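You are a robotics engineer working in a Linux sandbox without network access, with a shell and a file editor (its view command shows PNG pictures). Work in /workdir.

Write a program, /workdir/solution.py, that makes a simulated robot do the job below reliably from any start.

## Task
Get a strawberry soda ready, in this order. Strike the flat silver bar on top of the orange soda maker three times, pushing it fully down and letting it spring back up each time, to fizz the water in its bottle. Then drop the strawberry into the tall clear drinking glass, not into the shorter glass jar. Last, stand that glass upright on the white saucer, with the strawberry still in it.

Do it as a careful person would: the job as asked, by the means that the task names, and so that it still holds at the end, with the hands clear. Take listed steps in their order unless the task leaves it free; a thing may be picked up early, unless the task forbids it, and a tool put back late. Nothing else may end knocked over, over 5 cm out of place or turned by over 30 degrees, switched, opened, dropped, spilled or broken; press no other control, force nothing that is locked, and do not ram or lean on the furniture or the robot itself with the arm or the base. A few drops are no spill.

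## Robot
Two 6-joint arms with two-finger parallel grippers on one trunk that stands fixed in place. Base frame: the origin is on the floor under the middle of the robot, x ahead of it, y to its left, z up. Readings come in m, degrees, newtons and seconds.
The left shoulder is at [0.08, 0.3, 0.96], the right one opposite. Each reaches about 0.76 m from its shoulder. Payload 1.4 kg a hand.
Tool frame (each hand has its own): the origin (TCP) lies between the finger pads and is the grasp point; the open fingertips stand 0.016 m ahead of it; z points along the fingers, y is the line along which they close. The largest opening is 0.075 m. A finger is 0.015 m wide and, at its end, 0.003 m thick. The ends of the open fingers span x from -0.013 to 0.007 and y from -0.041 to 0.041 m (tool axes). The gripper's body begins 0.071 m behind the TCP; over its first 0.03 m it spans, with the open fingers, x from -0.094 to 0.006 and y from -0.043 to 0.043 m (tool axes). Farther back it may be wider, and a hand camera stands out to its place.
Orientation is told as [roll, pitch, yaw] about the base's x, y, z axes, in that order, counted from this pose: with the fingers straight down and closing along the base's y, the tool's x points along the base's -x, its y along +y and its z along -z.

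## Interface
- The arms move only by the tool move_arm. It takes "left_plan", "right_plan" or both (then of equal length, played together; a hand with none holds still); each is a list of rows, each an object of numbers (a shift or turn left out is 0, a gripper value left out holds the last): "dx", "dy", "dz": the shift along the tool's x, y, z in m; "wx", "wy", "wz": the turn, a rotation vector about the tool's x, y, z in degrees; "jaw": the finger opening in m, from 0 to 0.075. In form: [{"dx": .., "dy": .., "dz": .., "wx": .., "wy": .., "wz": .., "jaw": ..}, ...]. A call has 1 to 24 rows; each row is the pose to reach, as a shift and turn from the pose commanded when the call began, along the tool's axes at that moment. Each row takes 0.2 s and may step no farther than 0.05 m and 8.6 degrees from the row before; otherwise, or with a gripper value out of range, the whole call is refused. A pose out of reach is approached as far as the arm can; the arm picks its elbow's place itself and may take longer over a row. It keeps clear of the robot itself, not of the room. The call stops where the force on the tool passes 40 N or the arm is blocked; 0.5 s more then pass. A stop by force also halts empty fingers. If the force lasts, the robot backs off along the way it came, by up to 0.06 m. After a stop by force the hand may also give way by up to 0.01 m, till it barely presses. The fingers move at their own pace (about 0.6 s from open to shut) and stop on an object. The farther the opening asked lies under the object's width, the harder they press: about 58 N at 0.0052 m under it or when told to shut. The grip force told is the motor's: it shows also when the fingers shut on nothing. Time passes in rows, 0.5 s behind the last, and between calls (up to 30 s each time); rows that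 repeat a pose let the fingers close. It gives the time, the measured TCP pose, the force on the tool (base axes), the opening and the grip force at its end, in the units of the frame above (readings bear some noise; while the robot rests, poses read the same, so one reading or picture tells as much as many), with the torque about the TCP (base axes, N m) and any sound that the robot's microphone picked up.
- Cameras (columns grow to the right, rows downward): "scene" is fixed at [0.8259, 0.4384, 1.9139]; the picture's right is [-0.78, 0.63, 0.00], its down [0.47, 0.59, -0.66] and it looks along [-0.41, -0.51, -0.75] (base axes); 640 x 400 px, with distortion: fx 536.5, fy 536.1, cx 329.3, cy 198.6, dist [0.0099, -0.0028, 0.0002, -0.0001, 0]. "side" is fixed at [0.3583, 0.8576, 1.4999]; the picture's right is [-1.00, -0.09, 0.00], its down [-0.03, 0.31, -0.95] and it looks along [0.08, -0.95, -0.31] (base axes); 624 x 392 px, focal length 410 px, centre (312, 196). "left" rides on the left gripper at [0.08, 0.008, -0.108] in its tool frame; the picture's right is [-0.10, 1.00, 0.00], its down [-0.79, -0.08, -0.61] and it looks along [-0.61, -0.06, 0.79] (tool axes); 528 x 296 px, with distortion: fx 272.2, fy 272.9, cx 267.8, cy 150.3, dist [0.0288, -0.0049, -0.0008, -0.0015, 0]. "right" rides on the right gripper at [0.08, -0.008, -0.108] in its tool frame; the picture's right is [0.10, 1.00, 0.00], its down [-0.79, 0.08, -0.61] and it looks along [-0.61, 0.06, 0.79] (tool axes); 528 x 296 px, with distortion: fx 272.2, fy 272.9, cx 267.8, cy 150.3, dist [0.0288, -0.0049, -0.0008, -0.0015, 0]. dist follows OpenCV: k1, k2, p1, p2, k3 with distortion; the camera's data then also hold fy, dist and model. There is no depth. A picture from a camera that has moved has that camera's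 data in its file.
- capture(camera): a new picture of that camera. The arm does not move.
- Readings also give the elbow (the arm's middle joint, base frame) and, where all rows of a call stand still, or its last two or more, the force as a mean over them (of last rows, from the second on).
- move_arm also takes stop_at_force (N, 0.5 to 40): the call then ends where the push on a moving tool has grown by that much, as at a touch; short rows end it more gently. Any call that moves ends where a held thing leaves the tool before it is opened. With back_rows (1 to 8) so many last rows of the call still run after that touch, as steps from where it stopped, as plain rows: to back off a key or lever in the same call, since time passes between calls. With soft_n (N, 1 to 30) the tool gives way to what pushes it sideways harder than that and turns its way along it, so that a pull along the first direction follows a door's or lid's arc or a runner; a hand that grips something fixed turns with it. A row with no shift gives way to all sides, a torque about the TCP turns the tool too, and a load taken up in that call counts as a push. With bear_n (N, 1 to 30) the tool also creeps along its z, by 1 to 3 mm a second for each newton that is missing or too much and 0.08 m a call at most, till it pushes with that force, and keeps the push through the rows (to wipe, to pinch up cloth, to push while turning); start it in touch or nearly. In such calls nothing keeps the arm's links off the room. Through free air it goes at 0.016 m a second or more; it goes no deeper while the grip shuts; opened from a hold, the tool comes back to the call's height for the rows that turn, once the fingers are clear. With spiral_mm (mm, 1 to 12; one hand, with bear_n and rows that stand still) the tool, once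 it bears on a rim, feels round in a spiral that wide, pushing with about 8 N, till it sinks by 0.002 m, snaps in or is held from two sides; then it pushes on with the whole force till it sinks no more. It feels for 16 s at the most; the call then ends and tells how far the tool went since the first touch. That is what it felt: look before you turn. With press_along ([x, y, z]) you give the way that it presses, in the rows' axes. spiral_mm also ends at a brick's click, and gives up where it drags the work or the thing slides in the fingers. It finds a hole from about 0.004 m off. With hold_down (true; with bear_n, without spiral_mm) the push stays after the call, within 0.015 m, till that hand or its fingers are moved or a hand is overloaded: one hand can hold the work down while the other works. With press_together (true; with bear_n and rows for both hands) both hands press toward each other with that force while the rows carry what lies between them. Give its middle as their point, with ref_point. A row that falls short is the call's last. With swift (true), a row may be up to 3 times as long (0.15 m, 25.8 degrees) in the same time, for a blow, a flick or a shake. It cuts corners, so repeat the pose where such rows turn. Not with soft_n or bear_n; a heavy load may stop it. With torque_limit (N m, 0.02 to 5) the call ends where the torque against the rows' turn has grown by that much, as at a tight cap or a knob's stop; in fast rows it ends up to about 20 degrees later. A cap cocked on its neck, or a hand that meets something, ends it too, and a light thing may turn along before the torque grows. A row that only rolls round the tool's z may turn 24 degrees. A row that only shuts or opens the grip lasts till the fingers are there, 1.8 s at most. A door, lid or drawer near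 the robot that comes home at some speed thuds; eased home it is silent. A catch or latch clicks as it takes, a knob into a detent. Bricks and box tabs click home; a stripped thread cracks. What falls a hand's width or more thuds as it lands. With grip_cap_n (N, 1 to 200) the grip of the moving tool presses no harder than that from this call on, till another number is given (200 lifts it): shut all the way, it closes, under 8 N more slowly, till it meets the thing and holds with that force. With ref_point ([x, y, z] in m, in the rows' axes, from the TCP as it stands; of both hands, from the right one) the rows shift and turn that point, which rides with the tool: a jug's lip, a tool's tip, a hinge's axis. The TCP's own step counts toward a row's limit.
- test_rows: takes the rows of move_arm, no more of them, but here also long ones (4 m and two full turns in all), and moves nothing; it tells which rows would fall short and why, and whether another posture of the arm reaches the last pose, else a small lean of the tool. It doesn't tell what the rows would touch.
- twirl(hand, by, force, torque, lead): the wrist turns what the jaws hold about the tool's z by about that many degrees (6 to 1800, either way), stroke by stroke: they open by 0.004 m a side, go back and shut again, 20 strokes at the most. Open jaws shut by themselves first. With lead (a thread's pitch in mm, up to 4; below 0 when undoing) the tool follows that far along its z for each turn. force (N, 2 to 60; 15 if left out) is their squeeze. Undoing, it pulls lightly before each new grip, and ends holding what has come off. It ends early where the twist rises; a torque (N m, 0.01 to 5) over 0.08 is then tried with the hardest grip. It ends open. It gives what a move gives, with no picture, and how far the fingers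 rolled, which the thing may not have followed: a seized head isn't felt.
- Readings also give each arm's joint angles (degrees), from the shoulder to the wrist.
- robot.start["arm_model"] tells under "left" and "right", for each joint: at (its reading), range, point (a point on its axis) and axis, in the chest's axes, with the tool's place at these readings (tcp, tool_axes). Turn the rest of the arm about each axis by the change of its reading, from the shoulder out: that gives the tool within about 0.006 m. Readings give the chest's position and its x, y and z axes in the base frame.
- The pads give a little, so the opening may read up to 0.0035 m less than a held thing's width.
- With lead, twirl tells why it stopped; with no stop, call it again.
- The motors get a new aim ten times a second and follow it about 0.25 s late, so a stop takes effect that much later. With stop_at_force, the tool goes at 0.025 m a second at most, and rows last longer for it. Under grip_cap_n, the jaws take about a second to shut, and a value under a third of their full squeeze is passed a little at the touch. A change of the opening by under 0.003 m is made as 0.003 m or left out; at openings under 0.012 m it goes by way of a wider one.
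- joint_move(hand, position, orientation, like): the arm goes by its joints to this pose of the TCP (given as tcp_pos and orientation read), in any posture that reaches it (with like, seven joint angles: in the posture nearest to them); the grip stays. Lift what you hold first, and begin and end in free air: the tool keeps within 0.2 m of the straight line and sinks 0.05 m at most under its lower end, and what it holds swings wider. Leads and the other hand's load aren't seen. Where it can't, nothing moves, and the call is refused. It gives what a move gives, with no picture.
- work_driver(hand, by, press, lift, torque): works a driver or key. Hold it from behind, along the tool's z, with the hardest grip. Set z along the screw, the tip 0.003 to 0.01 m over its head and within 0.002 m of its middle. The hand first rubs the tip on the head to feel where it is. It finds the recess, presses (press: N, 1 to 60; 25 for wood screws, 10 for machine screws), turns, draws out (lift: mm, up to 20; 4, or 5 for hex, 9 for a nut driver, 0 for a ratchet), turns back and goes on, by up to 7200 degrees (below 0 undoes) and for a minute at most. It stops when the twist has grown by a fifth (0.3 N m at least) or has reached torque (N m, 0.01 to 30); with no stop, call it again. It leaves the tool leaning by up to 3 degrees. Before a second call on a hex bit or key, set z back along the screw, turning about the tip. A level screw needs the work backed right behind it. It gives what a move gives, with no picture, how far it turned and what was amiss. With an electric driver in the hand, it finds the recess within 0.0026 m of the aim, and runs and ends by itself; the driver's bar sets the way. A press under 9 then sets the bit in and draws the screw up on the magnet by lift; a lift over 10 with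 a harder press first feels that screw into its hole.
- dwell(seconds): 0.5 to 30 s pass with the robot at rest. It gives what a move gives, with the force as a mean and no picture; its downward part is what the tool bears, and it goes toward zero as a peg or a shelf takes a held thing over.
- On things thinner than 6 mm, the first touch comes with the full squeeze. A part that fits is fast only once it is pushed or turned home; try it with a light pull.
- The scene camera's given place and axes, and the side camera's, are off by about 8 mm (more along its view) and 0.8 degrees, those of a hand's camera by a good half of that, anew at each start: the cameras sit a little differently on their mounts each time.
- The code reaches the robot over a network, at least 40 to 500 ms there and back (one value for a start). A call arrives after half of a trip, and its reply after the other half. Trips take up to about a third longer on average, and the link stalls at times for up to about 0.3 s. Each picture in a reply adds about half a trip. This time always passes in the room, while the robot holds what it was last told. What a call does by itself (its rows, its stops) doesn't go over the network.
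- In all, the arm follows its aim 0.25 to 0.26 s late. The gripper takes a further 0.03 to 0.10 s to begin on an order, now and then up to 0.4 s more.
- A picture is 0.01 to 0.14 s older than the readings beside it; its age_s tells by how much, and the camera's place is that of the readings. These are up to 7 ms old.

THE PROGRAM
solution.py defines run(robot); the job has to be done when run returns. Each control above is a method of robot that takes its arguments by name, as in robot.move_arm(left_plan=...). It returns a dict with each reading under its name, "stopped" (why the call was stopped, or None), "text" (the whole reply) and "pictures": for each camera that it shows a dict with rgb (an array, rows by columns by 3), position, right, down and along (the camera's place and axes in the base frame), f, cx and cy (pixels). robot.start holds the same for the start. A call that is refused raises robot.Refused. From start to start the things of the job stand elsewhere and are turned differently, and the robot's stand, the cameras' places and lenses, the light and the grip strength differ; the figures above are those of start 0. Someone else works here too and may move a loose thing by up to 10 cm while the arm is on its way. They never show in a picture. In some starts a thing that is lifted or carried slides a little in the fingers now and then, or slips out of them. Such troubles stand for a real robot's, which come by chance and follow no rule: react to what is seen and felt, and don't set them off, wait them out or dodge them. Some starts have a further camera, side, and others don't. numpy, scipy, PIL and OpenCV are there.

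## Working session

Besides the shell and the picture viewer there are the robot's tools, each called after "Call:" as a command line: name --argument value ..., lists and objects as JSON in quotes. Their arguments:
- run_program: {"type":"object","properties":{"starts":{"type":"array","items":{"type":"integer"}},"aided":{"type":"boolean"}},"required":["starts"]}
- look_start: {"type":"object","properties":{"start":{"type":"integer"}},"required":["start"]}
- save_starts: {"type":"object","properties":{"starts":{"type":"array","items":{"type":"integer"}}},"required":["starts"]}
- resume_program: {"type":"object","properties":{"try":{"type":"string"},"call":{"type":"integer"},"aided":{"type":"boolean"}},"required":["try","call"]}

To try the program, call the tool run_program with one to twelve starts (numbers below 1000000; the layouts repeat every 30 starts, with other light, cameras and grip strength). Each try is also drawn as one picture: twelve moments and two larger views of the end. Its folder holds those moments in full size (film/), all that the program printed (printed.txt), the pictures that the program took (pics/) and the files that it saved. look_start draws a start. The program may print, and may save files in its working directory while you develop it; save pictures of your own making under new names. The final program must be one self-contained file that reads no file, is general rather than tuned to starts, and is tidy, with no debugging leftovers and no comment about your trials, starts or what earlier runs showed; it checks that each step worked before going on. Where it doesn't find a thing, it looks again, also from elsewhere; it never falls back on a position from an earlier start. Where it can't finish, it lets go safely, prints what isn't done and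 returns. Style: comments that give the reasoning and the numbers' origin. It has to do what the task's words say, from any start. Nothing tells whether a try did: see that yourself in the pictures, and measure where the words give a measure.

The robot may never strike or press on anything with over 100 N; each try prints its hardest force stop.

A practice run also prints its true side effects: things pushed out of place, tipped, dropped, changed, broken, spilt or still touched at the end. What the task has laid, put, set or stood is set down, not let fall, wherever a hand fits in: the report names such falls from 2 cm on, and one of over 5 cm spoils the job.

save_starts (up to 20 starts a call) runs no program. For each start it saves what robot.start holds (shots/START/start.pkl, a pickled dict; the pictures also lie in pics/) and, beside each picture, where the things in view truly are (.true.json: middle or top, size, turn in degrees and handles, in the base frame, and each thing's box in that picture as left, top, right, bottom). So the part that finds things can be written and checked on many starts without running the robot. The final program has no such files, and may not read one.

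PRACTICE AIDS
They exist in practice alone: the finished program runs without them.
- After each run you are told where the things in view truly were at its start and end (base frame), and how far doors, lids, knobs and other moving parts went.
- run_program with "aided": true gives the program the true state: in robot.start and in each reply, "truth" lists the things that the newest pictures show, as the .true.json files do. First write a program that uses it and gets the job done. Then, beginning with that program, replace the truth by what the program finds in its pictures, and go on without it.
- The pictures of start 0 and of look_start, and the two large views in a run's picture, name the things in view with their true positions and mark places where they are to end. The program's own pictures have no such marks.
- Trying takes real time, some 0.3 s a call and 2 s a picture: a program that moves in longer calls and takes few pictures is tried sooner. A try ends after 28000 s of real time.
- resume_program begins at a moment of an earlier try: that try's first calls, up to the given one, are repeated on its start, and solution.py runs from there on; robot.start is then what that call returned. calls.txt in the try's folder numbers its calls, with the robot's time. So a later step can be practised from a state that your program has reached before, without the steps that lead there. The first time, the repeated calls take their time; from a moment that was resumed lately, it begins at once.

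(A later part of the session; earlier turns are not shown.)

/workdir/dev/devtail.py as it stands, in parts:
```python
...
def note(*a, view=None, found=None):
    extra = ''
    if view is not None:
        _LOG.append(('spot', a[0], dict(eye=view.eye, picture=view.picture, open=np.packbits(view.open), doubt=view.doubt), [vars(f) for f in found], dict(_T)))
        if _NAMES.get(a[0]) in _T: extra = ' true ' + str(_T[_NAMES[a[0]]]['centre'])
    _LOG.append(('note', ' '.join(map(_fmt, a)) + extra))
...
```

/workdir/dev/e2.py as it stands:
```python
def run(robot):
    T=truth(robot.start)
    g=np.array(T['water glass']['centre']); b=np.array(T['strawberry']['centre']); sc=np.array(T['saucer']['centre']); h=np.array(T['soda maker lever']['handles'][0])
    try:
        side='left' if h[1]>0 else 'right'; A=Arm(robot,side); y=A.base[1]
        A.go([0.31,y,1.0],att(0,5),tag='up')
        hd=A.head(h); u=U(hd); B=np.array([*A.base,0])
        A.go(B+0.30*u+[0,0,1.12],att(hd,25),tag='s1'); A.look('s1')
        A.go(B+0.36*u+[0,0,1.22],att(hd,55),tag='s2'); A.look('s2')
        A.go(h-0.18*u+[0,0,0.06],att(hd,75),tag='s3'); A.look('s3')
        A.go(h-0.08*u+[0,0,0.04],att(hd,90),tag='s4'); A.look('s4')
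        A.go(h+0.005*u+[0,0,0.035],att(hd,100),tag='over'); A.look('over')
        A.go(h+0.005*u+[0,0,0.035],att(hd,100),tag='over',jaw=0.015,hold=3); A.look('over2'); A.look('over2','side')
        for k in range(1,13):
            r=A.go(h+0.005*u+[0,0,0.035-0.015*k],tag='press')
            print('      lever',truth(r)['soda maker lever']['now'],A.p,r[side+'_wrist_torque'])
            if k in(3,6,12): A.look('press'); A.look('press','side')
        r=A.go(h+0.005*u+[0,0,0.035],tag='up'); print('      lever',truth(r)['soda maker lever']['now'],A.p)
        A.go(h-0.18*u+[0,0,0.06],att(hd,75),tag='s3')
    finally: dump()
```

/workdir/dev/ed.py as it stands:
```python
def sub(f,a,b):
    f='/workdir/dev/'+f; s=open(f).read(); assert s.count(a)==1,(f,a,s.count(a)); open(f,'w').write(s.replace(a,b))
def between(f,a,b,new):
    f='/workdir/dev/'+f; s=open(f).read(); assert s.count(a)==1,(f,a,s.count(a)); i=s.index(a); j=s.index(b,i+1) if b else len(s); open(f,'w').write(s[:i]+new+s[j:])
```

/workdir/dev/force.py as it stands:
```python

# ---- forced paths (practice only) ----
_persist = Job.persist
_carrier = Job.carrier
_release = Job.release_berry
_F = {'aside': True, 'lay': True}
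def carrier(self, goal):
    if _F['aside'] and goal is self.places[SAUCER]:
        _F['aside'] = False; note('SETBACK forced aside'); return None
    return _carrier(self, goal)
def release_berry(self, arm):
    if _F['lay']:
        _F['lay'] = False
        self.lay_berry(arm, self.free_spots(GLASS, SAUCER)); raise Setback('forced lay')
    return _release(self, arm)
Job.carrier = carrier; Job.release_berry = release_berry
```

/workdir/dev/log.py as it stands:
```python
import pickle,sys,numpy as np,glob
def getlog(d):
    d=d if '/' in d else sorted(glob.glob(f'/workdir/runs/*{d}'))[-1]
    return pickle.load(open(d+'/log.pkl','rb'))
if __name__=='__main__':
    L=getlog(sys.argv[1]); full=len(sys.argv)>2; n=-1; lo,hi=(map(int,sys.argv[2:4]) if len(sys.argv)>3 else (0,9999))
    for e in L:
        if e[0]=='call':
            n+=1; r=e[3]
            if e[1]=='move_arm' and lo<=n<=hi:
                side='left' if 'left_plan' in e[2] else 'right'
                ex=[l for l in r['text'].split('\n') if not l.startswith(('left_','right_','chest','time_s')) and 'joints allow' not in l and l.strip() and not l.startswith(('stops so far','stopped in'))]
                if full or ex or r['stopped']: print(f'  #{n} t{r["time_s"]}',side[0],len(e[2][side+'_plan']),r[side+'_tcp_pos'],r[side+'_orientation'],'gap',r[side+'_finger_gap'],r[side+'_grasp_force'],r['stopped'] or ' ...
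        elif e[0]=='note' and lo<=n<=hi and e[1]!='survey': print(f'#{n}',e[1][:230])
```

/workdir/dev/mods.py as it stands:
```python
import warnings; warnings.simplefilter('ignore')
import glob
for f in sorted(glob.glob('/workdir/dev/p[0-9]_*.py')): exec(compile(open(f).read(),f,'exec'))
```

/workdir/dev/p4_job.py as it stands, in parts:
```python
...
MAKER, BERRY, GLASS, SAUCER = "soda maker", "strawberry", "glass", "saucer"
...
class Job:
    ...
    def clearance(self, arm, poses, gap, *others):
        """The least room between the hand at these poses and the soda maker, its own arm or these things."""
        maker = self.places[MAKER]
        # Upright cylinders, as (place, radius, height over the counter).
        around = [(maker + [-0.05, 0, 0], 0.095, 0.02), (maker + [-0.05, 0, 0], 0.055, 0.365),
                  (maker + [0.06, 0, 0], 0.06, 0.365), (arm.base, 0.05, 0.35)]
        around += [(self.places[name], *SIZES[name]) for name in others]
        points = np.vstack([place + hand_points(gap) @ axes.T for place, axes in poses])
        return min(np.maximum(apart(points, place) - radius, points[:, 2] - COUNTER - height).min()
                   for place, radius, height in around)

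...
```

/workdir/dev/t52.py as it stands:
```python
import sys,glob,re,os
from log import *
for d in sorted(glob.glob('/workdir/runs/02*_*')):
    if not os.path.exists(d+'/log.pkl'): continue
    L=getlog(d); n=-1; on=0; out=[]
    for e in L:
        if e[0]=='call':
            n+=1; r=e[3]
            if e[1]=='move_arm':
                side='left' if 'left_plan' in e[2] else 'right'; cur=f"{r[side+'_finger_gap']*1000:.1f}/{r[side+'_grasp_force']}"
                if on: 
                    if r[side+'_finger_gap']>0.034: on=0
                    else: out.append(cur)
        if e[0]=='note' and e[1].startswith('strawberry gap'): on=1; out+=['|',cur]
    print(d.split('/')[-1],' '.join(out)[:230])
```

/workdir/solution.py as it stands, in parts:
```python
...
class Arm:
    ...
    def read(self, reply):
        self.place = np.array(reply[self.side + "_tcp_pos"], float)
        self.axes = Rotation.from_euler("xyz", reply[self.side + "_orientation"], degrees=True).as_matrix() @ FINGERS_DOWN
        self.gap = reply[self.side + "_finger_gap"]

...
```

```bash
cd /workdir/dev && python3 log.py 021_start40 84 114 | cut -c1-150; python3 show.py 021_start40 100 103
```

```text
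  #84 t129.4 l 4 [0.3986, 0.0623, 1.0568] [-0.3, -29.3, -34.8] gap 0.0255 2.9  
  #85 t131.3 l 6 [0.489, -0.0776, 1.0579] [-0.4, -49.8, -40.7] gap 0.0253 2.5  
  #86 t132.8 l 4 [0.4892, -0.081, 0.9469] [-0.2, -35.9, -41.3] gap 0.0253 2.5  
  #87 t134.1 l 3 [0.5053, -0.0957, 0.9164] [-0.2, -35.9, -41.3] gap 0.0253 2.7  
  #88 t135.2 l 1 [0.5062, -0.0964, 0.9154] [-0.2, -35.8, -41.3] gap 0.0506 0.1  
#88 SETBACK forced lay
  #89 t136.0 l 1 [0.5062, -0.0964, 0.9154] [-0.2, -35.8, -41.3] gap 0.0506 0.1  
  #90 t137.1 l 2 [0.494, -0.0846, 0.9251] [-0.2, -34.3, -41.2] gap 0.0506 0.1  
  #91 t138.8 l 5 [0.4953, -0.0843, 1.0432] [-0.2, -47.7, -41.1] gap 0.0506 0.1  
  #92 t140.8 l 7 [0.4282, 0.0964, 1.0517] [-0.2, -24.7, -28.8] gap 0.075 0.0  
#93 glass [[[0.5260, 0.0470, 0.8970], 0.6600, 1.0000], [[0.6260, -0.0320, 0.8650], 0.1700, 1.0000]] true [0.522, 0.05, 0.945]
  #94 t143.5 l 5 [0.2819, 0.1788, 1.1106] [-0.2, -25.3, -28.8] gap 0.075 0.1  
  #95 t146.2 l 9 [0.2657, 0.4446, 1.1089] [0.2, -24.9, 34.9] gap 0.075 0.1  
  #96 t149.3 r 12 [0.4223, -0.1416, 1.0565] [-0.2, -20.6, 23.6] gap 0.075 0.1  
#97 strawberry [[[0.5270, -0.0800, 0.8930], 0.7800, 1.0000]] true [0.513, -0.093, 0.905]
#97 berry plan right [25.2115, 20.0000] 25.2115
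  #98 t151.1 r 4 [0.5093, -0.0918, 1.0588] [-0.1, -35.0, 24.9] gap 0.0499 0.1  
  #99 t152.7 r 4 [0.5121, -0.0883, 0.9653] [0.0, -20.7, 25.1] gap 0.0499 0.0  
#100 strawberry [[[0.5150, -0.0830, 0.8940], 0.7700, 1.0000]] true [0.513, -0.093, 0.905]
  #101 t153.9 r 2 [0.5039, -0.0867, 0.9229] [0.1, -19.1, 25.2] gap 0.0499 0.1  
  #102 t154.8 r 1 [0.506, -0.0873, 0.9361] [0.1, -19.8, 25.1] gap 0.0499 0.0  
#103 strawberry [[[0.5170, -0.0830, 0.8920], 0.7400, 1.0000]] true [0.513, -0.093, 0.905]
  #104 t156.1 r 2 [0.5155, -0.0818, 0.928] [0.1, -21.6, 25.2] gap 0.0499 0.0  
  #105 t157.0 r 1 [0.5249, -0.0797, 0.9238] [-0.4, -24.9, 25.2] gap 0.0499 0.1  
  #106 t158.0 r 1 [0.5186, -0.0824, 0.9133] [-0.5, -25.9, 25.4] gap 0.0499 0.2  
  #107 t158.8 r 1 [0.5176, -0.0827, 0.9136] [-0.4, -27.1, 25.3] gap 0.0499 0.0  
  #108 t159.7 r 1 [0.5169, -0.0825, 0.9138] [-0.3, -27.9, 25.3] gap 0.0499 0.1  
  #109 t160.6 r 1 [0.5162, -0.0825, 0.9138] [-0.2, -28.8, 25.2] gap 0.0499 0.0  
  #110 t163.0 r 1 [0.5113, -0.0789, 0.9127] [1.6, -28.3, 24.5] gap 0.0244 6.9  
#110 strawberry gap 0.0244
  #111 t164.3 r 3 [0.4849, -0.093, 0.9194] [1.0, -20.8, 24.6] gap 0.0242 5.3  
  #112 t166.5 r 5 [0.4857, -0.0928, 1.0521] [0.2, -30.5, 25.2] gap 0.0237 6.5  
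  #113 t167.8 r 3 [0.4451, -0.0144, 1.0583] [0.2, -30.8, 36.0] gap 0.0237 7.6  
#114 glass [[[0.5280, 0.0650, 0.9050], 0.4600, 0.6300], [[0.5280, 0.0650, 0.9050], 0.4500, 0.6200]] true [0.522, 0.05, 0.945]
```

View /workdir/dev/o.png

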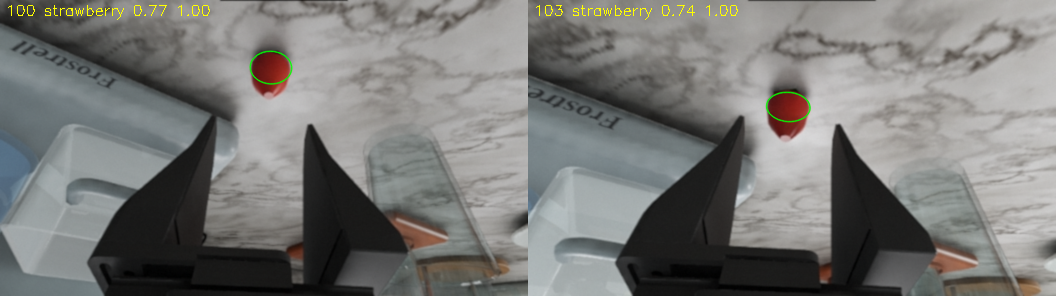

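```bash
cd /workdir/dev && python3 - <<'EOF'
from ed import *
sub('p4_job.py','''        """The least room between the hand at these poses and the soda maker, its own arm or these things."""
        maker = self.places[MAKER]
        # Upright cylinders, as (place, radius, height over the counter).
        around = [(maker + [-0.05, 0, 0], 0.095, 0.02), (maker + [-0.05, 0, 0], 0.055, 0.365),
                  (maker + [0.06, 0, 0], 0.06, 0.365), (arm.base, 0.05, 0.35)]
''','''        """The least room between the hand at these poses and the appliances, its own arm or these things."""
        maker = self.places[MAKER]
        # Upright cylinders, as (place, radius, height over the counter): the soda maker's plate, bottle
        # and column, its neighbours in the row of appliances, and the arm's own post.
        around = [(maker + [-0.05, 0, 0], 0.095, 0.02), (maker + [-0.05, 0, 0], 0.055, 0.365),
                  (maker + [0.06, 0, 0], 0.06, 0.365), (maker + [0, 0.35, 0], 0.15, 0.365),
                  (maker + [0, -0.35, 0], 0.15, 0.365), (arm.base, 0.05, 0.35)]
''')
EOF
cat > force2.py <<'EOF'

_persist0 = Job.persist
def persist(self, step):
    _step = step
    first = [True]
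    def wrapped():
        if first[0] and step != self.get_ready:
            first[0] = False; self.swerve = 20 if int(abs(self.places[GLASS][1]) * 1000) % 2 else -20; note('SETBACK forced swerve', self.swerve)
        return _step()
    return _persist0(self, wrapped)
Job.persist = persist
EOF
cat p[0-9]_*.py devtail.py force.py > ../solution.py && python3 -c "import ast;ast.parse(open('/workdir/solution.py').read())"; grep -n "places\[MAKER\]" p4_job.py
```

```text
100:        maker = self.places[MAKER]
```

Call:
run_program --starts '[40,43]' --aided true

```text
start 40: the program ran to its end; ended at 275 s after 217 calls; force stops 0; side effects: none; picture: runs/022_start40/film.png
truly, at the start (base frame, m): soda maker lever middle [0.716, 0.22, 1.245], turned to -0.0 degrees (shut 0.0, open 8.0); strawberry middle [0.371, 0.15, 0.905], turned 76.0 degrees; water glass middle [0.522, 0.05, 0.945], turned -39.0 degrees; saucer middle [0.491, 0.352, 0.902], turned -166.0 degrees; berry bowl middle [0.48, -0.5, 0.916], turned 90.0 degrees; utensil drawer middle [0.55, 0.45, 0.748], slid to 0.0 (shut 0.0, open 0.359); spoon drawer middle [0.551, -0.135, 0.748], slid to 0.0 (shut 0.0, open 0.359); ice maker water jug middle [0.659, -0.256, 0.995], turned -90.0 degrees; scrub brush middle [0.46, 0.64, 0.925], turned 90.0 degrees; soda maker bottle middle [0.68, 0.22, 1.012], turned -90.0 degrees; ice bin middle [0.66, -0.144, 0.965], turned -90.0 degrees; ice maker button middle [0.626, -0.26, 1.15], slid to -0.0 (shut 0.0, open 0.004); water filter tap middle [0.68, 0.467, 1.068], turned to -0.0 degrees (shut 0.0, open 90.0)
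truly, at the end (base frame, m): soda maker lever middle [0.716, 0.22, 1.245], turned to -0.0 degrees (shut 0.0, open 8.0); strawberry middle [0.501, 0.358, 0.919], turned 101.0 degrees; water glass middle [0.497, 0.352, 0.95], turned -6.0 degrees; saucer middle [0.491, 0.352, 0.902], turned -166.0 degrees; berry bowl middle [0.48, -0.5, 0.916], turned 90.0 degrees; scrub brush middle [0.46, 0.64, 0.925], turned 90.0 degrees; ice maker button middle [0.626, -0.26, 1.15], slid to -0.0 (shut 0.0, open 0.004); brown egg middle [0.505, -0.731, 0.922], turned 90.0 degrees; water filter tap middle [0.68, 0.467, 1.068], turned to -0.0 degrees (shut 0.0, open 90.0); blender speed dial middle [0.657, -0.58, 0.975], turned to 0.0 degrees (shut 0.0, open 120.0)
truly, parts that move: soda maker lever turns from 0 (shut) to 8 (open) degrees: -0 at the start, -0 to 7.3 on the way, -0 at the end; utensil drawer slides from 0 (shut) to 359 (open) mm: 0 at the start, 0 to 0 on the way, 0 at the end; spoon drawer slides from 0 (shut) to 359 (open) mm: 0 at the start, 0 to 0 on the way, 0 at the end; ice maker button slides from 0 (shut) to 4 (open) mm: -0 at the start, -0 to -0 on the way, -0 at the end; water filter tap turns from 0 (shut) to 90 (open) degrees: -0 at the start, -0 to -0 on the way, -0 at the end; soda maker seal slides from 0 (shut) to 8 (open) mm: -0 at the start, -0 to 6.8 on the way, -0 at the end; blender speed dial turns from 0 (shut) to 120 (open) degrees: 0 at the start, 0 to 0 on the way, 0 at the end; yogurt maker button slides from 0 (shut) to 4 (open) mm: -0 at the start, -0 to -0 on the way, -0 at the end
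cpu 47

start 43: the program ran to its end; ended at 437 s after 362 calls; force stops 2, the hardest at 40 N; side effects: berry broken; picture: runs/022_start43/film.png
truly, at the start (base frame, m): soda maker lever middle [0.666, -0.03, 1.245], turned to -0.0 degrees (shut 0.0, open 8.0); strawberry middle [0.322, 0.092, 0.905], turned 113.0 degrees; water glass middle [0.441, -0.123, 0.945], turned -104.0 degrees; saucer middle [0.398, 0.234, 0.902], turned 93.0 degrees; scrub brush middle [0.41, 0.39, 0.925], turned 90.0 degrees; yogurt jar middle [0.48, 0.53, 0.933], turned -90.0 degrees; water filter tap middle [0.63, 0.217, 1.068], turned to -0.0 degrees (shut 0.0, open 90.0); yogurt maker button middle [0.588, 0.48, 0.934], slid to -0.0 (shut 0.0, open 0.004); utensil drawer middle [0.5, 0.2, 0.748], slid to 0.0 (shut 0.0, open 0.359); ice maker button middle [0.576, -0.51, 1.15], slid to -0.0 (shut 0.0, open 0.004); berry bowl middle [0.43, -0.75, 0.916], turned 90.0 degrees; filtered water jug middle [0.665, 0.25, 0.964], turned -90.0 degrees; gravity water filter middle [0.68, 0.25, 0.989], turned -90.0 degrees; ice maker water jug middle [0.609, -0.506, 0.995], turned -90.0 degrees; water filter crock middle [0.68, 0.25, 1.143], turned -90.0 degrees; spoon drawer middle [0.501, -0.385, 0.748], slid to 0.0 (shut 0.0, open 0.359)
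truly, at the end (base frame, m): soda maker lever middle [0.666, -0.03, 1.245], turned to -0.0 degrees (shut 0.0, open 8.0); strawberry middle [0.417, 0.228, 0.915], turned -39.0 degrees; water glass middle [0.409, 0.233, 0.95], turned -32.0 degrees; saucer middle [0.398, 0.234, 0.902], turned 93.0 degrees; scrub brush middle [0.41, 0.39, 0.925], turned 90.0 degrees; yogurt jar middle [0.48, 0.53, 0.933], turned -90.0 degrees; ice maker button middle [0.576, -0.51, 1.15], slid to -0.0 (shut 0.0, open 0.004); yogurt starter cup middle [0.45, 0.69, 0.92], turned 90.0 degrees; yogurt maker button middle [0.588, 0.48, 0.934], slid to -0.0 (shut 0.0, open 0.004); ice maker water jug middle [0.609, -0.506, 0.995], turned -90.0 degrees; ice bin middle [0.61, -0.394, 0.965], turned -90.0 degrees; berry bowl middle [0.43, -0.75, 0.916], turned 90.0 degrees; yogurt maker lid middle [0.677, 0.53, 1.025], turned to -0.0 degrees (shut 0.0, open 100.0); water filter tap middle [0.63, 0.217, 1.068], turned to -0.0 degrees (shut 0.0, open 90.0); spoon drawer middle [0.501, -0.385, 0.748], slid to 0.0 (shut 0.0, open 0.359)
truly, parts that move: soda maker lever turns from 0 (shut) to 8 (open) degrees: -0 at the start, -0 to 7.3 on the way, -0 at the end; water filter tap turns from 0 (shut) to 90 (open) degrees: -0 at the start, -0 to -0 on the way, -0 at the end; yogurt maker button slides from 0 (shut) to 4 (open) mm: -0 at the start, -0 to -0 on the way, -0 at the end; utensil drawer slides from 0 (shut) to 359 (open) mm: 0 at the start, 0 to 0 on the way, 0 at the end; ice maker button slides from 0 (shut) to 4 (open) mm: -0 at the start, -0 to -0 on the way, -0 at the end; spoon drawer slides from 0 (shut) to 359 (open) mm: 0 at the start, 0 to 0 on the way, 0 at the end; yogurt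 maker lid turns from 0 (shut) to 100 (open) degrees: -0 at the start, -0 to -0 on the way, -0 at the end; soda maker seal slides from 0 (shut) to 8 (open) mm: -0 at the start, -0 to 6.8 on the way, -0 at the end
cpu 64
```

```bash
cd /workdir/dev && python3 summ.py 022 | cut -c1-1000; python3 t52.py | grep 022; cat /workdir/runs/022_start43/printed.txt; ls /workdir/runs/022_start43
```

```text
022_start40 217 calls; lever 2.0 7.3 7.3 2.0 | final [5, -1, 49] nudged [] 
    #44 STOP the arm was blocked (hand on something outside); #53 STOP the arm was blocked (hand on something outside); #79 SETBACK forced lay; #112 SETBACK forced aside; #131 glass gap 0.0667; #179 glass gap 0.0662; #215 on saucer? 0.0091 cpu 47
022_start43 362 calls; lever 2.1 7.3 2.1 7.3 7.3 | final [11, -1, 48] nudged [] 
    #44 STOP the arm was blocked (hand on something outside); #49 STOP the arm was blocked (hand on something outside); #65 SETBACK the strawberry isn't where it was; #86 SETBACK forced lay; #107 STOP the held thing left the tool; #107 SETBACK the strawberry slipped out of the fingers; #144 STOP the held thing left the tool; #144 SETBACK the strawberry slipped out of the fingers; #161 STOP the force on the tool passed its limit at 40 N ; #161 SETBACK stopped in row 2 (right hand): the force o; #179 STOP the force on the tool passed its limit at 40 N ; #179 SETBACK stopped in row 1 (left hand): the force on; #216 SETBACK forced aside; #233 glass gap 0.0670; #286 glass gap 0.0679; #290 SETBACK the cpu 64
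022_start40 | 25.5/2.4 25.5/2.7 25.5/3.6 23.7/6.9 23.7/6.1 23.7/6.5 23.7/5.9 23.7/6.4 23.7/6.4 23.7/6.8 | 23.9/5.9 23.9/6.0 23.9/6.0 23.9/5.9 23.9/5.6 23.9/6.1 23.9/5.9 23.9/6.2
022_start43 | 25.2/3.8 25.2/3.7 25.2/3.4 25.2/3.9 25.2/3.3 25.2/3.5 | 24.4/6.8 24.4/7.0 24.4/7.0 25.2/0.5 0.6/0.1 | 30.2/3.0 0.0/0.0 | 29.3/10.9 25.8/5.9 25.8/6.5 25.8/6.5 25.8/6.6 25.8/6.4 25.8/7.0 25.8/6.7
cpu 64
calls.txt
film
film.png
log.pkl
pics
printed.txt
solution.py
```

View /workdir/runs/022_start43/film.png

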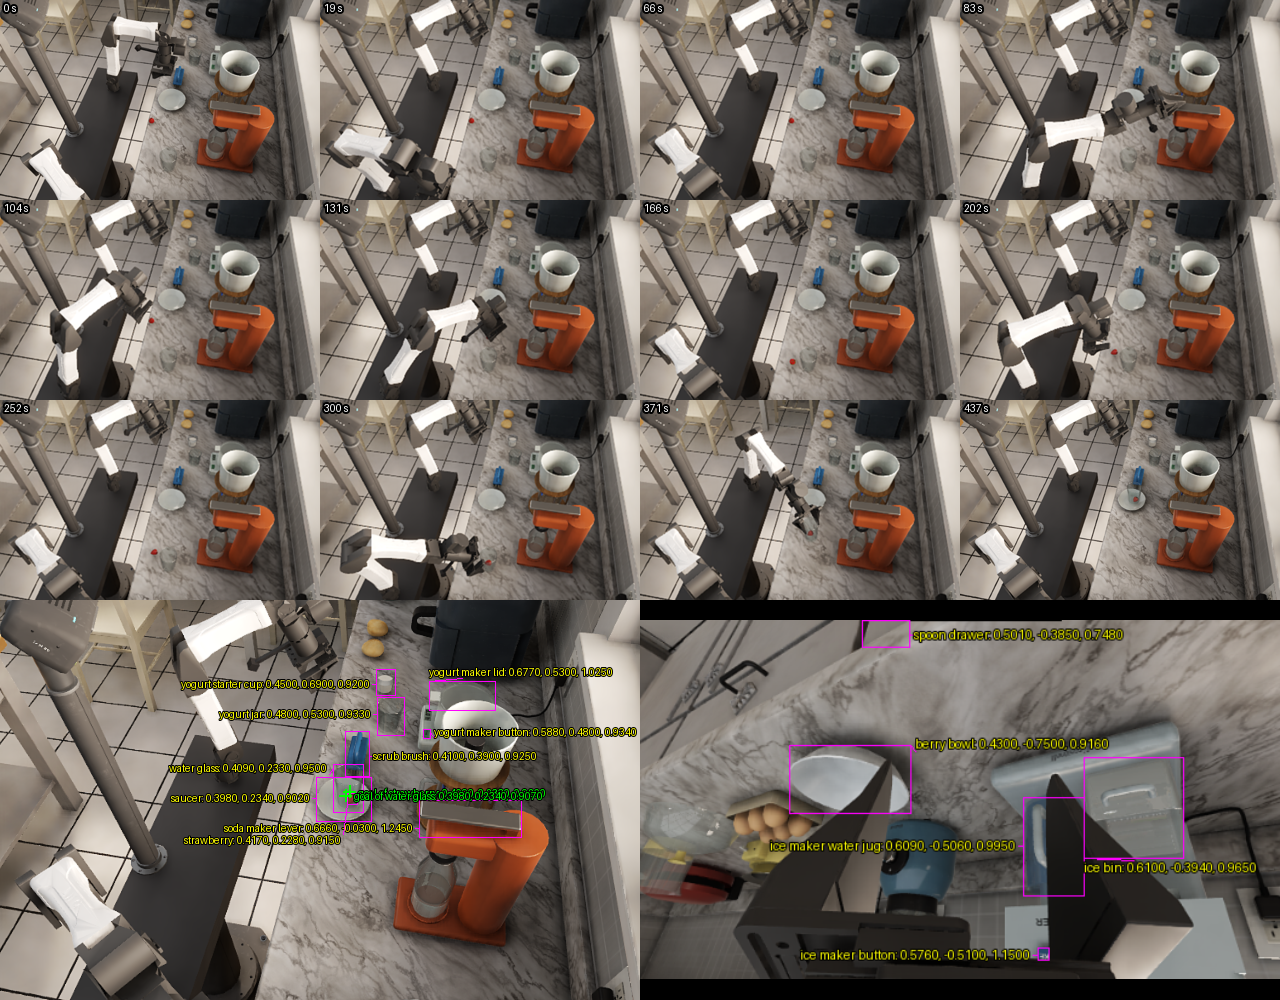

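```bash
cd /workdir/dev && python3 log.py 022_start43 92 205 | sed -e 's/the force on the tool passed its limit/FORCE/; s/\[\[\[/[/' | cut -c1-175
```

```text
  #92 t139.1 r 4 [0.3448, -0.0492, 1.0512] [0.5, -18.6, 41.3] gap 0.0751 0.1  
#93 strawberry [0.4150, 0.0210, 0.8970], 0.7800, 1.0000]] true [0.42, 0.02, 0.905]
#93 berry plan right [42.1158, 20.0000] 42.1158
  #94 t141.2 r 3 [0.4012, 0.007, 1.0497] [0.4, -24.2, 42.0] gap 0.051 0.0  
  #95 t142.6 r 4 [0.3989, 0.0071, 0.9601] [0.3, -19.1, 42.1] gap 0.051 0.0  
#96 strawberry [0.4160, 0.0200, 0.8960], 0.7700, 1.0000]] true [0.42, 0.02, 0.905]
  #97 t143.8 r 2 [0.4071, 0.0137, 0.942] [0.3, -19.8, 42.0] gap 0.051 0.0  
  #98 t144.7 r 1 [0.4066, 0.0128, 0.9331] [0.3, -19.5, 42.0] gap 0.051 0.1  
#99 strawberry [0.4170, 0.0190, 0.8940], 0.7700, 1.0000]] true [0.42, 0.02, 0.905]
  #100 t145.9 r 2 [0.4141, 0.0175, 0.9168] [0.2, -19.8, 42.1] gap 0.051 0.1  
  #101 t146.7 r 1 [0.4146, 0.0159, 0.913] [0.2, -19.6, 42.0] gap 0.051 0.1  
  #102 t149.3 r 1 [0.4154, 0.0156, 0.9117] [0.4, -19.6, 42.2] gap 0.0244 6.8  
#102 strawberry gap 0.0244
  #103 t150.6 r 3 [0.4156, 0.0152, 0.9403] [0.4, -19.4, 42.2] gap 0.0244 7.0  
  #104 t152.0 r 4 [0.4146, 0.0136, 1.0444] [0.4, -27.7, 42.2] gap 0.0244 7.0  
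  #105 t153.8 r 6 [0.3887, -0.1446, 1.0518] [0.2, -19.5, 25.5] gap 0.0252 0.5  
#106 glass [0.4460, -0.1170, 0.8810], 0.6700, 0.9000], [[0.4460, -0.1170, 0.8810], 0.6700, 0.9000]] true [0.441, -0.123, 0.945]
  #107 t155.3 r 3 [0.3897, -0.1442, 1.0552] [0.1, -19.8, 25.4] gap 0.0006 0.1 stopped in row 1 (right hand): the held thing left the tool; the commanded pose is now the measur
#107 SETBACK the strawberry slipped out of the fingers
  #108 t156.6 r 1 [0.3775, -0.1489, 1.0552] [0.0, -15.2, 25.6] gap 0.0745 0.1  
#109 glass [0.4460, -0.1150, 0.8830], 0.6300, 0.9200], [[0.4740, -0.1100, 0.8970], 0.3100, 0.7800]] true [0.441, -0.123, 0.945]
#109 in glass? 0.0785 0.7736
  #110 t159.0 r 4 [0.3437, -0.0485, 1.0552] [0.3, -19.8, 41.5] gap 0.0745 0.0  
#111 strawberry [] true [0.369, -0.116, 0.901]
  #112 t161.1 r 6 [0.3244, -0.0259, 1.0561] [-0.2, -20.1, 71.0] gap 0.0745 0.1  
#113 strawberry [] true [0.369, -0.116, 0.901]
  #114 t162.7 r 4 [0.2367, -0.1186, 1.1126] [0.1, -25.4, 46.2] gap 0.0745 0.1  
  #115 t165.5 r 11 [0.2659, -0.4441, 1.1101] [-0.2, -25.0, -34.9] gap 0.0745 0.1  
  #116 t166.5 l 2 [0.2864, 0.4077, 1.1099] [0.1, -25.0, 25.2] gap 0.0751 0.0  
  #118 t168.5 l 6 [0.3082, 0.2801, 1.108] [0.1, -24.8, -4.7] gap 0.0751 0.1  
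  #120 t170.3 l 5 [0.2699, 0.1676, 1.1087] [0.0, -24.8, -32.6] gap 0.0751 0.0  
  #124 t171.8 l 1 [0.271, 0.1686, 1.1088] [0.0, -24.7, -32.4] gap 0.0751 0.1  
  #125 t174.2 l 9 [0.2668, 0.4443, 1.1092] [0.3, -25.0, 34.5] gap 0.0751 0.1  
  #126 t175.2 r 2 [0.2871, -0.4066, 1.1094] [-0.1, -24.9, -25.0] gap 0.0745 0.1  
  #128 t177.2 r 6 [0.307, -0.2783, 1.1083] [0.1, -24.6, 5.2] gap 0.0745 0.1  
  #130 t179.2 r 5 [0.2685, -0.1652, 1.1098] [0.2, -24.7, 32.8] gap 0.0745 0.1  
#133 leads {strawberry: [[0.3697, -0.115, 0.89], [0.6695, 0.0015, 0.89]]}
  #134 t181.4 r 5 [0.2915, -0.1312, 1.0538] [0.0, -14.5, 11.0] gap 0.0745 0.0  
#135 strawberry [0.3640, -0.1130, 0.8930], 0.7800, 1.0000]] true [0.369, -0.116, 0.901]
#135 berry plan right [31.6302, 45.0000] 31.6302
  #136 t184.1 r 7 [0.3339, -0.1306, 1.0557] [0.3, -44.8, 31.1] gap 0.0505 0.1  
  #137 t185.5 r 4 [0.3352, -0.1303, 0.9539] [0.0, -45.4, 31.5] gap 0.0505 0.0  
#138 strawberry [0.3680, -0.1150, 0.8910], 0.7500, 1.0000]] true [0.369, -0.116, 0.901]
  #139 t186.7 r 2 [0.3487, -0.1251, 0.9224] [0.0, -45.3, 31.4] gap 0.0505 0.0  
#140 strawberry [0.3690, -0.1150, 0.8910], 0.7300, 1.0000]] true [0.369, -0.116, 0.901]
  #141 t187.9 r 2 [0.3602, -0.12, 0.9084] [0.3, -45.0, 31.5] gap 0.0505 0.0  
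  #142 t188.7 r 1 [0.3634, -0.1174, 0.9084] [0.4, -44.9, 31.5] gap 0.0505 0.1  
  #143 t191.0 r 1 [0.3676, -0.1167, 0.9084] [0.3, -45.2, 31.5] gap 0.0302 3.0  
#143 strawberry gap 0.0302
  #144 t194.1 r 3 [0.367, -0.1171, 0.9322] [-0.1, -44.5, 31.7] gap 0.0 0.0 stopped in row 3 (right hand): the held thing left the tool; the commanded pose is now the measured 
#144 SETBACK the strawberry slipped out of the fingers
  #145 t195.3 r 1 [0.3672, -0.1174, 0.9322] [-0.1, -44.5, 31.6] gap 0.0496 0.0  
  #146 t196.3 r 2 [0.3509, -0.1273, 0.9531] [-0.1, -44.7, 31.7] gap 0.0496 0.1  
  #147 t197.8 r 4 [0.3511, -0.1282, 1.0554] [-0.1, -45.1, 31.7] gap 0.0496 0.2  
  #148 t199.9 r 7 [0.3533, -0.1246, 1.0555] [0.2, -20.3, 6.1] gap 0.0748 0.0  
#149 glass [0.4470, -0.1180, 0.8770], 0.6400, 0.9200], [[0.4440, -0.1190, 0.8900], 0.6300, 0.9000]] true [0.441, -0.123, 0.945]
#149 in glass? 0.0940 0.7564
  #150 t202.3 r 3 [0.2975, -0.1293, 1.0547] [0.0, -15.4, 10.6] gap 0.0748 0.0  
#151 strawberry [0.3650, -0.0690, 0.8910], 0.7500, 1.0000]] true [0.368, -0.073, 0.902]
  #152 t203.6 r 2 [0.2901, -0.0942, 1.0554] [-0.1, -15.3, 16.9] gap 0.0748 0.1  
#153 strawberry [0.3630, -0.0690, 0.8910], 0.7600, 1.0000]] true [0.368, -0.073, 0.902]
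#153 berry plan right [22.2973, 50.0000] 37.5654
  #154 t206.2 r 7 [0.3294, -0.0829, 1.0554] [0.5, -49.7, 21.9] gap 0.0496 0.1  
  #155 t207.6 r 4 [0.3291, -0.083, 0.9479] [0.7, -50.3, 21.6] gap 0.0496 0.0  
#156 strawberry [0.3830, -0.0640, 0.8890], 0.7800, 1.0000]] true [0.368, -0.073, 0.902]
  #157 t209.0 r 3 [0.3586, -0.0743, 0.9125] [-0.5, -49.4, 22.5] gap 0.0496 0.0  
  #158 t209.8 r 1 [0.3662, -0.0693, 0.9238] [0.1, -50.5, 22.0] gap 0.0496 0.1  
  #159 t210.7 r 1 [0.3641, -0.0708, 0.9209] [0.0, -50.2, 22.2] gap 0.0496 0.1  
#160 strawberry [0.3870, -0.0640, 0.8900], 0.7700, 1.0000]] true [0.368, -0.073, 0.902]
  #161 t212.1 r 2 [0.3714, -0.0704, 0.9086] [-0.2, -49.7, 22.4] gap 0.0496 0.2 stopped in row 2 (right hand): FORCE at 40 N (the readings are from after the stop); the command
#161 SETBACK stopped in row 2 (right hand): FORCE at 40 N (the readings are from after the stop); the commanded pose is now the measured one
  #162 t212.9 r 1 [0.3715, -0.0704, 0.9086] [-0.3, -49.7, 22.4] gap 0.0496 0.0  
  #163 t213.9 r 2 [0.353, -0.0774, 0.9289] [-0.1, -50.0, 22.5] gap 0.0496 0.0  
  #164 t215.5 r 5 [0.3532, -0.0783, 1.049] [-0.4, -49.4, 22.9] gap 0.0496 0.1  
  #165 t217.6 r 7 [0.3546, -0.127, 1.0551] [-0.3, -20.5, 5.4] gap 0.0748 0.0  
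#166 glass [0.4440, -0.1190, 0.8880], 0.6400, 0.9000], [[0.4440, -0.1190, 0.8880], 0.6400, 0.9000]] true [0.441, -0.123, 0.945]
#166 in glass? 0.0926 0.7745
  #167 t220.4 r 4 [0.2781, -0.1715, 1.1114] [-0.2, -25.5, 30.2] gap 0.0748 0.1  
  #168 t222.8 r 9 [0.2651, -0.4435, 1.1101] [-0.3, -25.2, -34.8] gap 0.0748 0.0  
  #169 t227.2 l 19 [0.3503, 0.0292, 1.0548] [0.1, -19.7, -67.9] gap 0.0751 0.1  
#170 strawberry [0.3670, -0.0770, 0.8930], 0.7700, 1.0000]] true [0.368, -0.073, 0.902]
#170 berry plan left [-50.8133, 40.0000] -50.8133
  #171 t229.2 l 5 [0.3473, -0.0515, 1.0479] [-0.5, -38.8, -51.0] gap 0.0499 0.1  
  #172 t230.7 l 4 [0.3462, -0.052, 0.9543] [-0.5, -40.0, -51.1] gap 0.0499 0.0  
#173 strawberry [0.3630, -0.0780, 0.8930], 0.7600, 1.0000]] true [0.368, -0.073, 0.902]
  #174 t231.9 l 2 [0.3522, -0.0611, 0.9282] [-0.3, -40.2, -51.1] gap 0.0499 0.1  
#175 strawberry [0.3640, -0.0790, 0.8920], 0.7700, 1.0000]] true [0.368, -0.073, 0.902]
  #176 t233.1 l 2 [0.3567, -0.0704, 0.9119] [-0.2, -39.9, -51.3] gap 0.0499 0.0  
  #177 t233.9 l 1 [0.358, -0.0721, 0.9121] [-0.2, -39.4, -51.3] gap 0.0499 0.1  
  #178 t234.7 l 1 [0.3588, -0.0733, 0.9117] [-0.3, -39.4, -51.3] gap 0.0499 0.0  
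  #179 t236.2 l 1 [0.3624, -0.0788, 0.9125] [-0.4, -40.5, -51.2] gap 0.038 0.1 stopped in row 1 (left hand): FORCE at 40 N (the readings are from after the stop); the commande
#179 SETBACK stopped in row 1 (left hand): FORCE at 40 N (the readings are from after the stop); the commanded pose is now the measured one
  #180 t237.0 l 1 [0.3634, -0.0784, 0.9131] [0.1, -40.6, -51.3] gap 0.0499 0.0  
  #181 t238.0 l 2 [0.3529, -0.0654, 0.9321] [0.1, -40.6, -51.3] gap 0.0499 0.1  
  #182 t239.4 l 4 [0.3536, -0.0649, 1.057] [0.2, -41.2, -51.4] gap 0.0499 0.0  
  #183 t241.3 l 6 [0.2195, 0.1013, 1.11] [0.0, -25.6, -51.4] gap 0.0499 0.1  
  #184 t244.3 l 12 [0.2681, 0.4437, 1.1091] [0.4, -25.1, 34.7] gap 0.0499 0.1  
  #185 t247.3 r 12 [0.3693, -0.1288, 1.0535] [-0.5, -15.3, 5.3] gap 0.0748 0.1  
#186 glass [0.4430, -0.1170, 0.8890], 0.6400, 0.9400], [[0.4430, -0.1170, 0.8880], 0.6400, 0.9400]] true [0.441, -0.123, 0.945]
#186 in glass? 0.0917 0.7723
  #187 t250.0 r 4 [0.2807, -0.18, 1.1087] [-0.5, -24.7, 28.6] gap 0.0748 0.1  
  #188 t252.4 r 9 [0.2661, -0.4444, 1.1089] [-0.7, -24.8, -34.8] gap 0.0748 0.0  
  #189 t256.8 l 19 [0.3343, 0.0152, 1.0561] [0.4, -20.2, -70.8] gap 0.0748 0.1  
#190 strawberry [0.3650, -0.0750, 0.8940], 0.7700, 1.0000]] true [0.368, -0.073, 0.902]
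#190 berry plan left [-50.9034, 40.0000] -50.9034
  #191 t259.0 l 5 [0.3456, -0.0504, 1.0493] [-0.3, -39.0, -51.0] gap 0.051 0.1  
  #192 t260.4 l 4 [0.3459, -0.0515, 0.9565] [-0.3, -40.0, -51.0] gap 0.051 0.0  
#193 strawberry [0.3630, -0.0780, 0.8920], 0.7500, 1.0000]] true [0.368, -0.073, 0.902]
  #194 t261.7 l 2 [0.3518, -0.0622, 0.9282] [-0.1, -40.2, -51.2] gap 0.051 0.0  
#195 strawberry [0.3630, -0.0780, 0.8920], 0.7600, 1.0000]] true [0.368, -0.073, 0.902]
  #196 t262.9 l 2 [0.3573, -0.0707, 0.9121] [-0.1, -40.0, -51.3] gap 0.051 0.0  
  #197 t263.7 l 1 [0.3581, -0.0719, 0.9121] [-0.1, -39.7, -51.3] gap 0.051 0.0  
  #198 t264.5 l 1 [0.3586, -0.0723, 0.9119] [-0.1, -39.7, -51.3] gap 0.0508 0.1  
  #199 t265.4 l 1 [0.3592, -0.0728, 0.9118] [-0.2, -39.5, -51.3] gap 0.0508 0.0  
  #200 t267.4 l 1 [0.3644, -0.0786, 0.9117] [-0.3, -41.1, -50.9] gap 0.0293 10.9  
#200 strawberry gap 0.0293
  #201 t268.9 l 2 [0.3618, -0.0765, 0.9232] [0.3, -39.1, -51.2] gap 0.0258 5.9  
  #202 t270.6 l 5 [0.3612, -0.0744, 1.0561] [0.2, -39.4, -51.2] gap 0.0258 6.5  
  #203 t272.1 l 4 [0.402, -0.0242, 1.056] [0.3, -30.1, -67.6] gap 0.0258 6.5  
#204 glass [0.4410, -0.1310, 0.8930], 0.5500, 0.6700], [[0.4410, -0.1320, 0.8930], 0.5500, 0.6700]] true [0.441, -0.123, 0.945]
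  #205 t274.3 l 4 [0.4436, -0.1244, 1.0669] [0.7, -49.8, -68.8] gap 0.0258 6.6  
```

```bash
cd /workdir && printf 'def run(robot):\n    robot.dwell(seconds=0.5)\n' > solution.py; sed -n '104,108p;160,163p;178,181p' runs/022_start43/calls.txt | cut -c1-150
```

```text
104 152.0 s move_arm
105 153.8 s move_arm
106 153.9 s capture
107 155.3 s move_arm
108 156.6 s move_arm
160 210.8 s capture
161 212.1 s move_arm
162 212.9 s move_arm
163 213.9 s move_arm
178 234.7 s move_arm
179 236.2 s move_arm
180 237.0 s move_arm
181 238.0 s move_arm
```

Call:
resume_program --try "022_start43" --call 160

```text
start 43: the program ran to its end; ended at 212 s after 1 calls; force stops 0; side effects: none; picture: runs/023_start43/film.png
truly, at the start (base frame, m): soda maker lever middle [0.666, -0.03, 1.245], turned to -0.0 degrees (shut 0.0, open 8.0); strawberry middle [0.322, 0.092, 0.905], turned 113.0 degrees; water glass middle [0.441, -0.123, 0.945], turned -104.0 degrees; saucer middle [0.398, 0.234, 0.902], turned 93.0 degrees; scrub brush middle [0.41, 0.39, 0.925], turned 90.0 degrees; yogurt jar middle [0.48, 0.53, 0.933], turned -90.0 degrees; water filter tap middle [0.63, 0.217, 1.068], turned to -0.0 degrees (shut 0.0, open 90.0); yogurt maker button middle [0.588, 0.48, 0.934], slid to -0.0 (shut 0.0, open 0.004); utensil drawer middle [0.5, 0.2, 0.748], slid to 0.0 (shut 0.0, open 0.359); ice maker button middle [0.576, -0.51, 1.15], slid to -0.0 (shut 0.0, open 0.004); berry bowl middle [0.43, -0.75, 0.916], turned 90.0 degrees; filtered water jug middle [0.665, 0.25, 0.964], turned -90.0 degrees; gravity water filter middle [0.68, 0.25, 0.989], turned -90.0 degrees; ice maker water jug middle [0.609, -0.506, 0.995], turned -90.0 degrees; water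 filter crock middle [0.68, 0.25, 1.143], turned -90.0 degrees; spoon drawer middle [0.501, -0.385, 0.748], slid to 0.0 (shut 0.0, open 0.359)
truly, at the end (base frame, m): soda maker lever middle [0.666, -0.03, 1.245], turned to -0.0 degrees (shut 0.0, open 8.0); strawberry middle [0.368, -0.073, 0.902], turned 128.0 degrees; water glass middle [0.441, -0.123, 0.945], turned -104.0 degrees; saucer middle [0.398, 0.234, 0.902], turned 93.0 degrees; scrub brush middle [0.41, 0.39, 0.925], turned 90.0 degrees; soda maker bottle middle [0.63, -0.03, 1.012], turned -90.0 degrees; yogurt jar middle [0.48, 0.53, 0.933], turned -90.0 degrees; soda maker seal middle [0.63, -0.03, 1.138], slid to -0.0 (shut 0.0, open 0.008); utensil drawer middle [0.5, 0.2, 0.748], slid to 0.0 (shut 0.0, open 0.359); yogurt starter cup middle [0.45, 0.69, 0.92], turned 90.0 degrees; yogurt maker button middle [0.588, 0.48, 0.934], slid to -0.0 (shut 0.0, open 0.004); spoon drawer middle [0.501, -0.385, 0.748], slid to 0.0 (shut 0.0, open 0.359); soda maker middle [0.68, -0.03, 1.055], turned -90.0 degrees; ice bin middle [0.61, -0.394, 0.965], turned -90.0 degrees; water filter tap middle [0.63, 0.217, 1.068], turned to -0.0 degrees (shut 0.0, open 90.0); yogurt maker lid middle [0.677, 0.53, 1.025], turned to -0.0 degrees (shut 0.0, open 100.0)
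truly, parts that move: soda maker lever turns from 0 (shut) to 8 (open) degrees: -0 at the start, -0 to 7.3 on the way, -0 at the end; water filter tap turns from 0 (shut) to 90 (open) degrees: -0 at the start, -0 to -0 on the way, -0 at the end; yogurt maker button slides from 0 (shut) to 4 (open) mm: -0 at the start, -0 to -0 on the way, -0 at the end; utensil drawer slides from 0 (shut) to 359 (open) mm: 0 at the start, 0 to 0 on the way, 0 at the end; ice maker button slides from 0 (shut) to 4 (open) mm: -0 at the start, -0 to -0 on the way, -0 at the end; spoon drawer slides from 0 (shut) to 359 (open) mm: 0 at the start, 0 to 0 on the way, 0 at the end; yogurt maker lid turns from 0 (shut) to 100 (open) degrees: -0 at the start, -0 to -0 on the way, -0 at the end; soda maker seal slides from 0 (shut) to 8 (open) mm: -0 at the start, -0 to 6.8 on the way, -0 at the end
```

Call:
resume_program --try "022_start43" --call 178

```text
start 43: the program ran to its end; ended at 236 s after 1 calls; force stops 1, the hardest at 40 N; side effects: none; picture: runs/024_start43/film.png
truly, at the start (base frame, m): soda maker lever middle [0.666, -0.03, 1.245], turned to -0.0 degrees (shut 0.0, open 8.0); strawberry middle [0.322, 0.092, 0.905], turned 113.0 degrees; water glass middle [0.441, -0.123, 0.945], turned -104.0 degrees; saucer middle [0.398, 0.234, 0.902], turned 93.0 degrees; scrub brush middle [0.41, 0.39, 0.925], turned 90.0 degrees; yogurt jar middle [0.48, 0.53, 0.933], turned -90.0 degrees; water filter tap middle [0.63, 0.217, 1.068], turned to -0.0 degrees (shut 0.0, open 90.0); yogurt maker button middle [0.588, 0.48, 0.934], slid to -0.0 (shut 0.0, open 0.004); utensil drawer middle [0.5, 0.2, 0.748], slid to 0.0 (shut 0.0, open 0.359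); ice maker button middle [0.576, -0.51, 1.15], slid to -0.0 (shut 0.0, open 0.004); berry bowl middle [0.43, -0.75, 0.916], turned 90.0 degrees; filtered water jug middle [0.665, 0.25, 0.964], turned -90.0 degrees; gravity water filter middle [0.68, 0.25, 0.989], turned -90.0 degrees; ice maker water jug middle [0.609, -0.506, 0.995], turned -90.0 degrees; water filter crock middle [0.68, 0.25, 1.143], turned -90.0 degrees; spoon drawer middle [0.501, -0.385, 0.748], slid to 0.0 (shut 0.0, open 0.359)
truly, at the end (base frame, m): soda maker lever middle [0.666, -0.03, 1.245], turned to -0.0 degrees (shut 0.0, open 8.0); strawberry middle [0.368, -0.073, 0.902], turned 128.0 degrees; water glass middle [0.441, -0.123, 0.945], turned -104.0 degrees; saucer middle [0.398, 0.234, 0.902], turned 93.0 degrees; soda maker bottle middle [0.63, -0.03, 1.012], turned -90.0 degrees; ice maker button middle [0.576, -0.51, 1.15], slid to -0.0 (shut 0.0, open 0.004); soda maker seal middle [0.63, -0.03, 1.138], slid to -0.0 (shut 0.0, open 0.008); spoon drawer middle [0.501, -0.385, 0.748], slid to 0.0 (shut 0.0, open 0.359); ice maker water jug middle [0.609, -0.506, 0.995], turned -90.0 degrees; soda maker middle [0.68, -0.03, 1.055], turned -90.0 degrees; ice bin middle [0.61, -0.394, 0.965], turned -90.0 degrees; berry bowl middle [0.43, -0.75, 0.916], turned 90.0 degrees; water filter tap middle [0.63, 0.217, 1.068], turned to -0.0 degrees (shut 0.0, open 90.0); filtered water jug middle [0.665, 0.25, 0.964], turned -90.0 degrees
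truly, parts that move: soda maker lever turns from 0 (shut) to 8 (open) degrees: -0 at the start, -0 to -0 on the way, -0 at the end; water filter tap turns from 0 (shut) to 90 (open) degrees: -0 at the start, -0 to -0 on the way, -0 at the end; yogurt maker button slides from 0 (shut) to 4 (open) mm: -0 at the start, -0 to -0 on the way, -0 at the end; utensil drawer slides from 0 (shut) to 359 (open) mm: 0 at the start, 0 to 0 on the way, 0 at the end; ice maker button slides from 0 (shut) to 4 (open) mm: -0 at the start, -0 to -0 on the way, -0 at the end; spoon drawer slides from 0 (shut) to 359 (open) mm: 0 at the start, 0 to 0 on the way, 0 at the end; soda maker seal slides from 0 (shut) to 8 (open) mm: -0 at the start, -0 to -0 on the way, -0 at the end; yogurt maker lid turns from 0 (shut) to 100 (open) degrees: -0 at the start, -0 to -0 on the way, -0 at the end
```

```bash
cd /workdir/dev && python3 show.py 022_start43 138 140 156 160 175 195; python3 - <<'EOF'
from log import *
L=getlog('/workdir/runs/022_start43'); calls=[e for e in L if e[0]=='call']
for n in (161,176,177,178,179,180,199,200): 
    r=calls[n][3]; s='right' if n==161 else 'left'; print(n,r[s+'_force'],r[s+'_wrist_torque'],r['text'].split('stops so far')[1][:260].replace('\n',' | '))
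for n in (109,140,151,175,186,204): print(n,[t for t in calls[n][3]['truth'] if t['name']=='strawberry'])
EOF
```

```text
161 [-1.2, -0.6, -0.3] [0.07, -0.02, 0.03] : 3, the hardest at 40 N | stopped in row 2 (right hand): the force on the tool passed its limit at 40 N (the readings are from after the stop); the commanded pose is now the measured one
176 [-6.6, 9.4, 1.9] [-0.05, 0.0, -0.07] : 3, the hardest at 40 N
177 [-6.7, 10.6, 4.5] [-0.04, 0.09, -0.12] : 3, the hardest at 40 N
178 [-6.6, 8.4, 3.3] [-0.08, 0.09, -0.15] : 3, the hardest at 40 N
179 [1.2, -0.9, 0.1] [-0.02, 0.07, 0.0] : 4, the hardest at 40 N | stopped in row 1 (left hand): the force on the tool passed its limit at 40 N (the readings are from after the stop); the commanded pose is now the measured one
180 [1.9, -0.8, 0.9] [0.08, 0.06, 0.01] : 4, the hardest at 40 N
199 [-5.2, 6.5, 4.6] [-0.04, 0.09, -0.09] : 4, the hardest at 40 N
200 [-0.1, 0.6, 2.0] [0.11, 0.1, 0.02] : 4, the hardest at 40 N
109 [{'name': 'strawberry', 'centre': [0.369, -0.116, 0.901], 'size': [0.027, 0.027, 0.031], 'yaw': 13.0, 'tilt': 125, 'foot_top_z': [0.877, 0.926]}]
140 [{'name': 'strawberry', 'centre': [0.369, -0.116, 0.901], 'size': [0.027, 0.027, 0.031], 'yaw': 13.0, 'tilt': 125, 'foot_top_z': [0.877, 0.926]}]
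151 [{'name': 'strawberry', 'centre': [0.368, -0.073, 0.902], 'size': [0.027, 0.027, 0.031], 'yaw': 128.0, 'tilt': 100, 'foot_top_z': [0.88, 0.923]}]
175 [{'name': 'strawberry', 'centre': [0.368, -0.073, 0.902], 'size': [0.027, 0.027, 0.031], 'yaw': 128.0, 'tilt': 100, 'foot_top_z': [0.88, 0.923]}]
186 [{'name': 'strawberry', 'centre': [0.368, -0.073, 0.902], 'size': [0.027, 0.027, 0.031], 'yaw': 128.0, 'tilt': 100, 'foot_top_z': [0.88, 0.923]}]
204 [{'name': 'strawberry', 'centre': [0.403, -0.021, 1.047], 'size': [0.027, 0.027, 0.031], 'yaw': 111.0, 'tilt': 95, 'foot_top_z': [1.027, 1.067]}]
```

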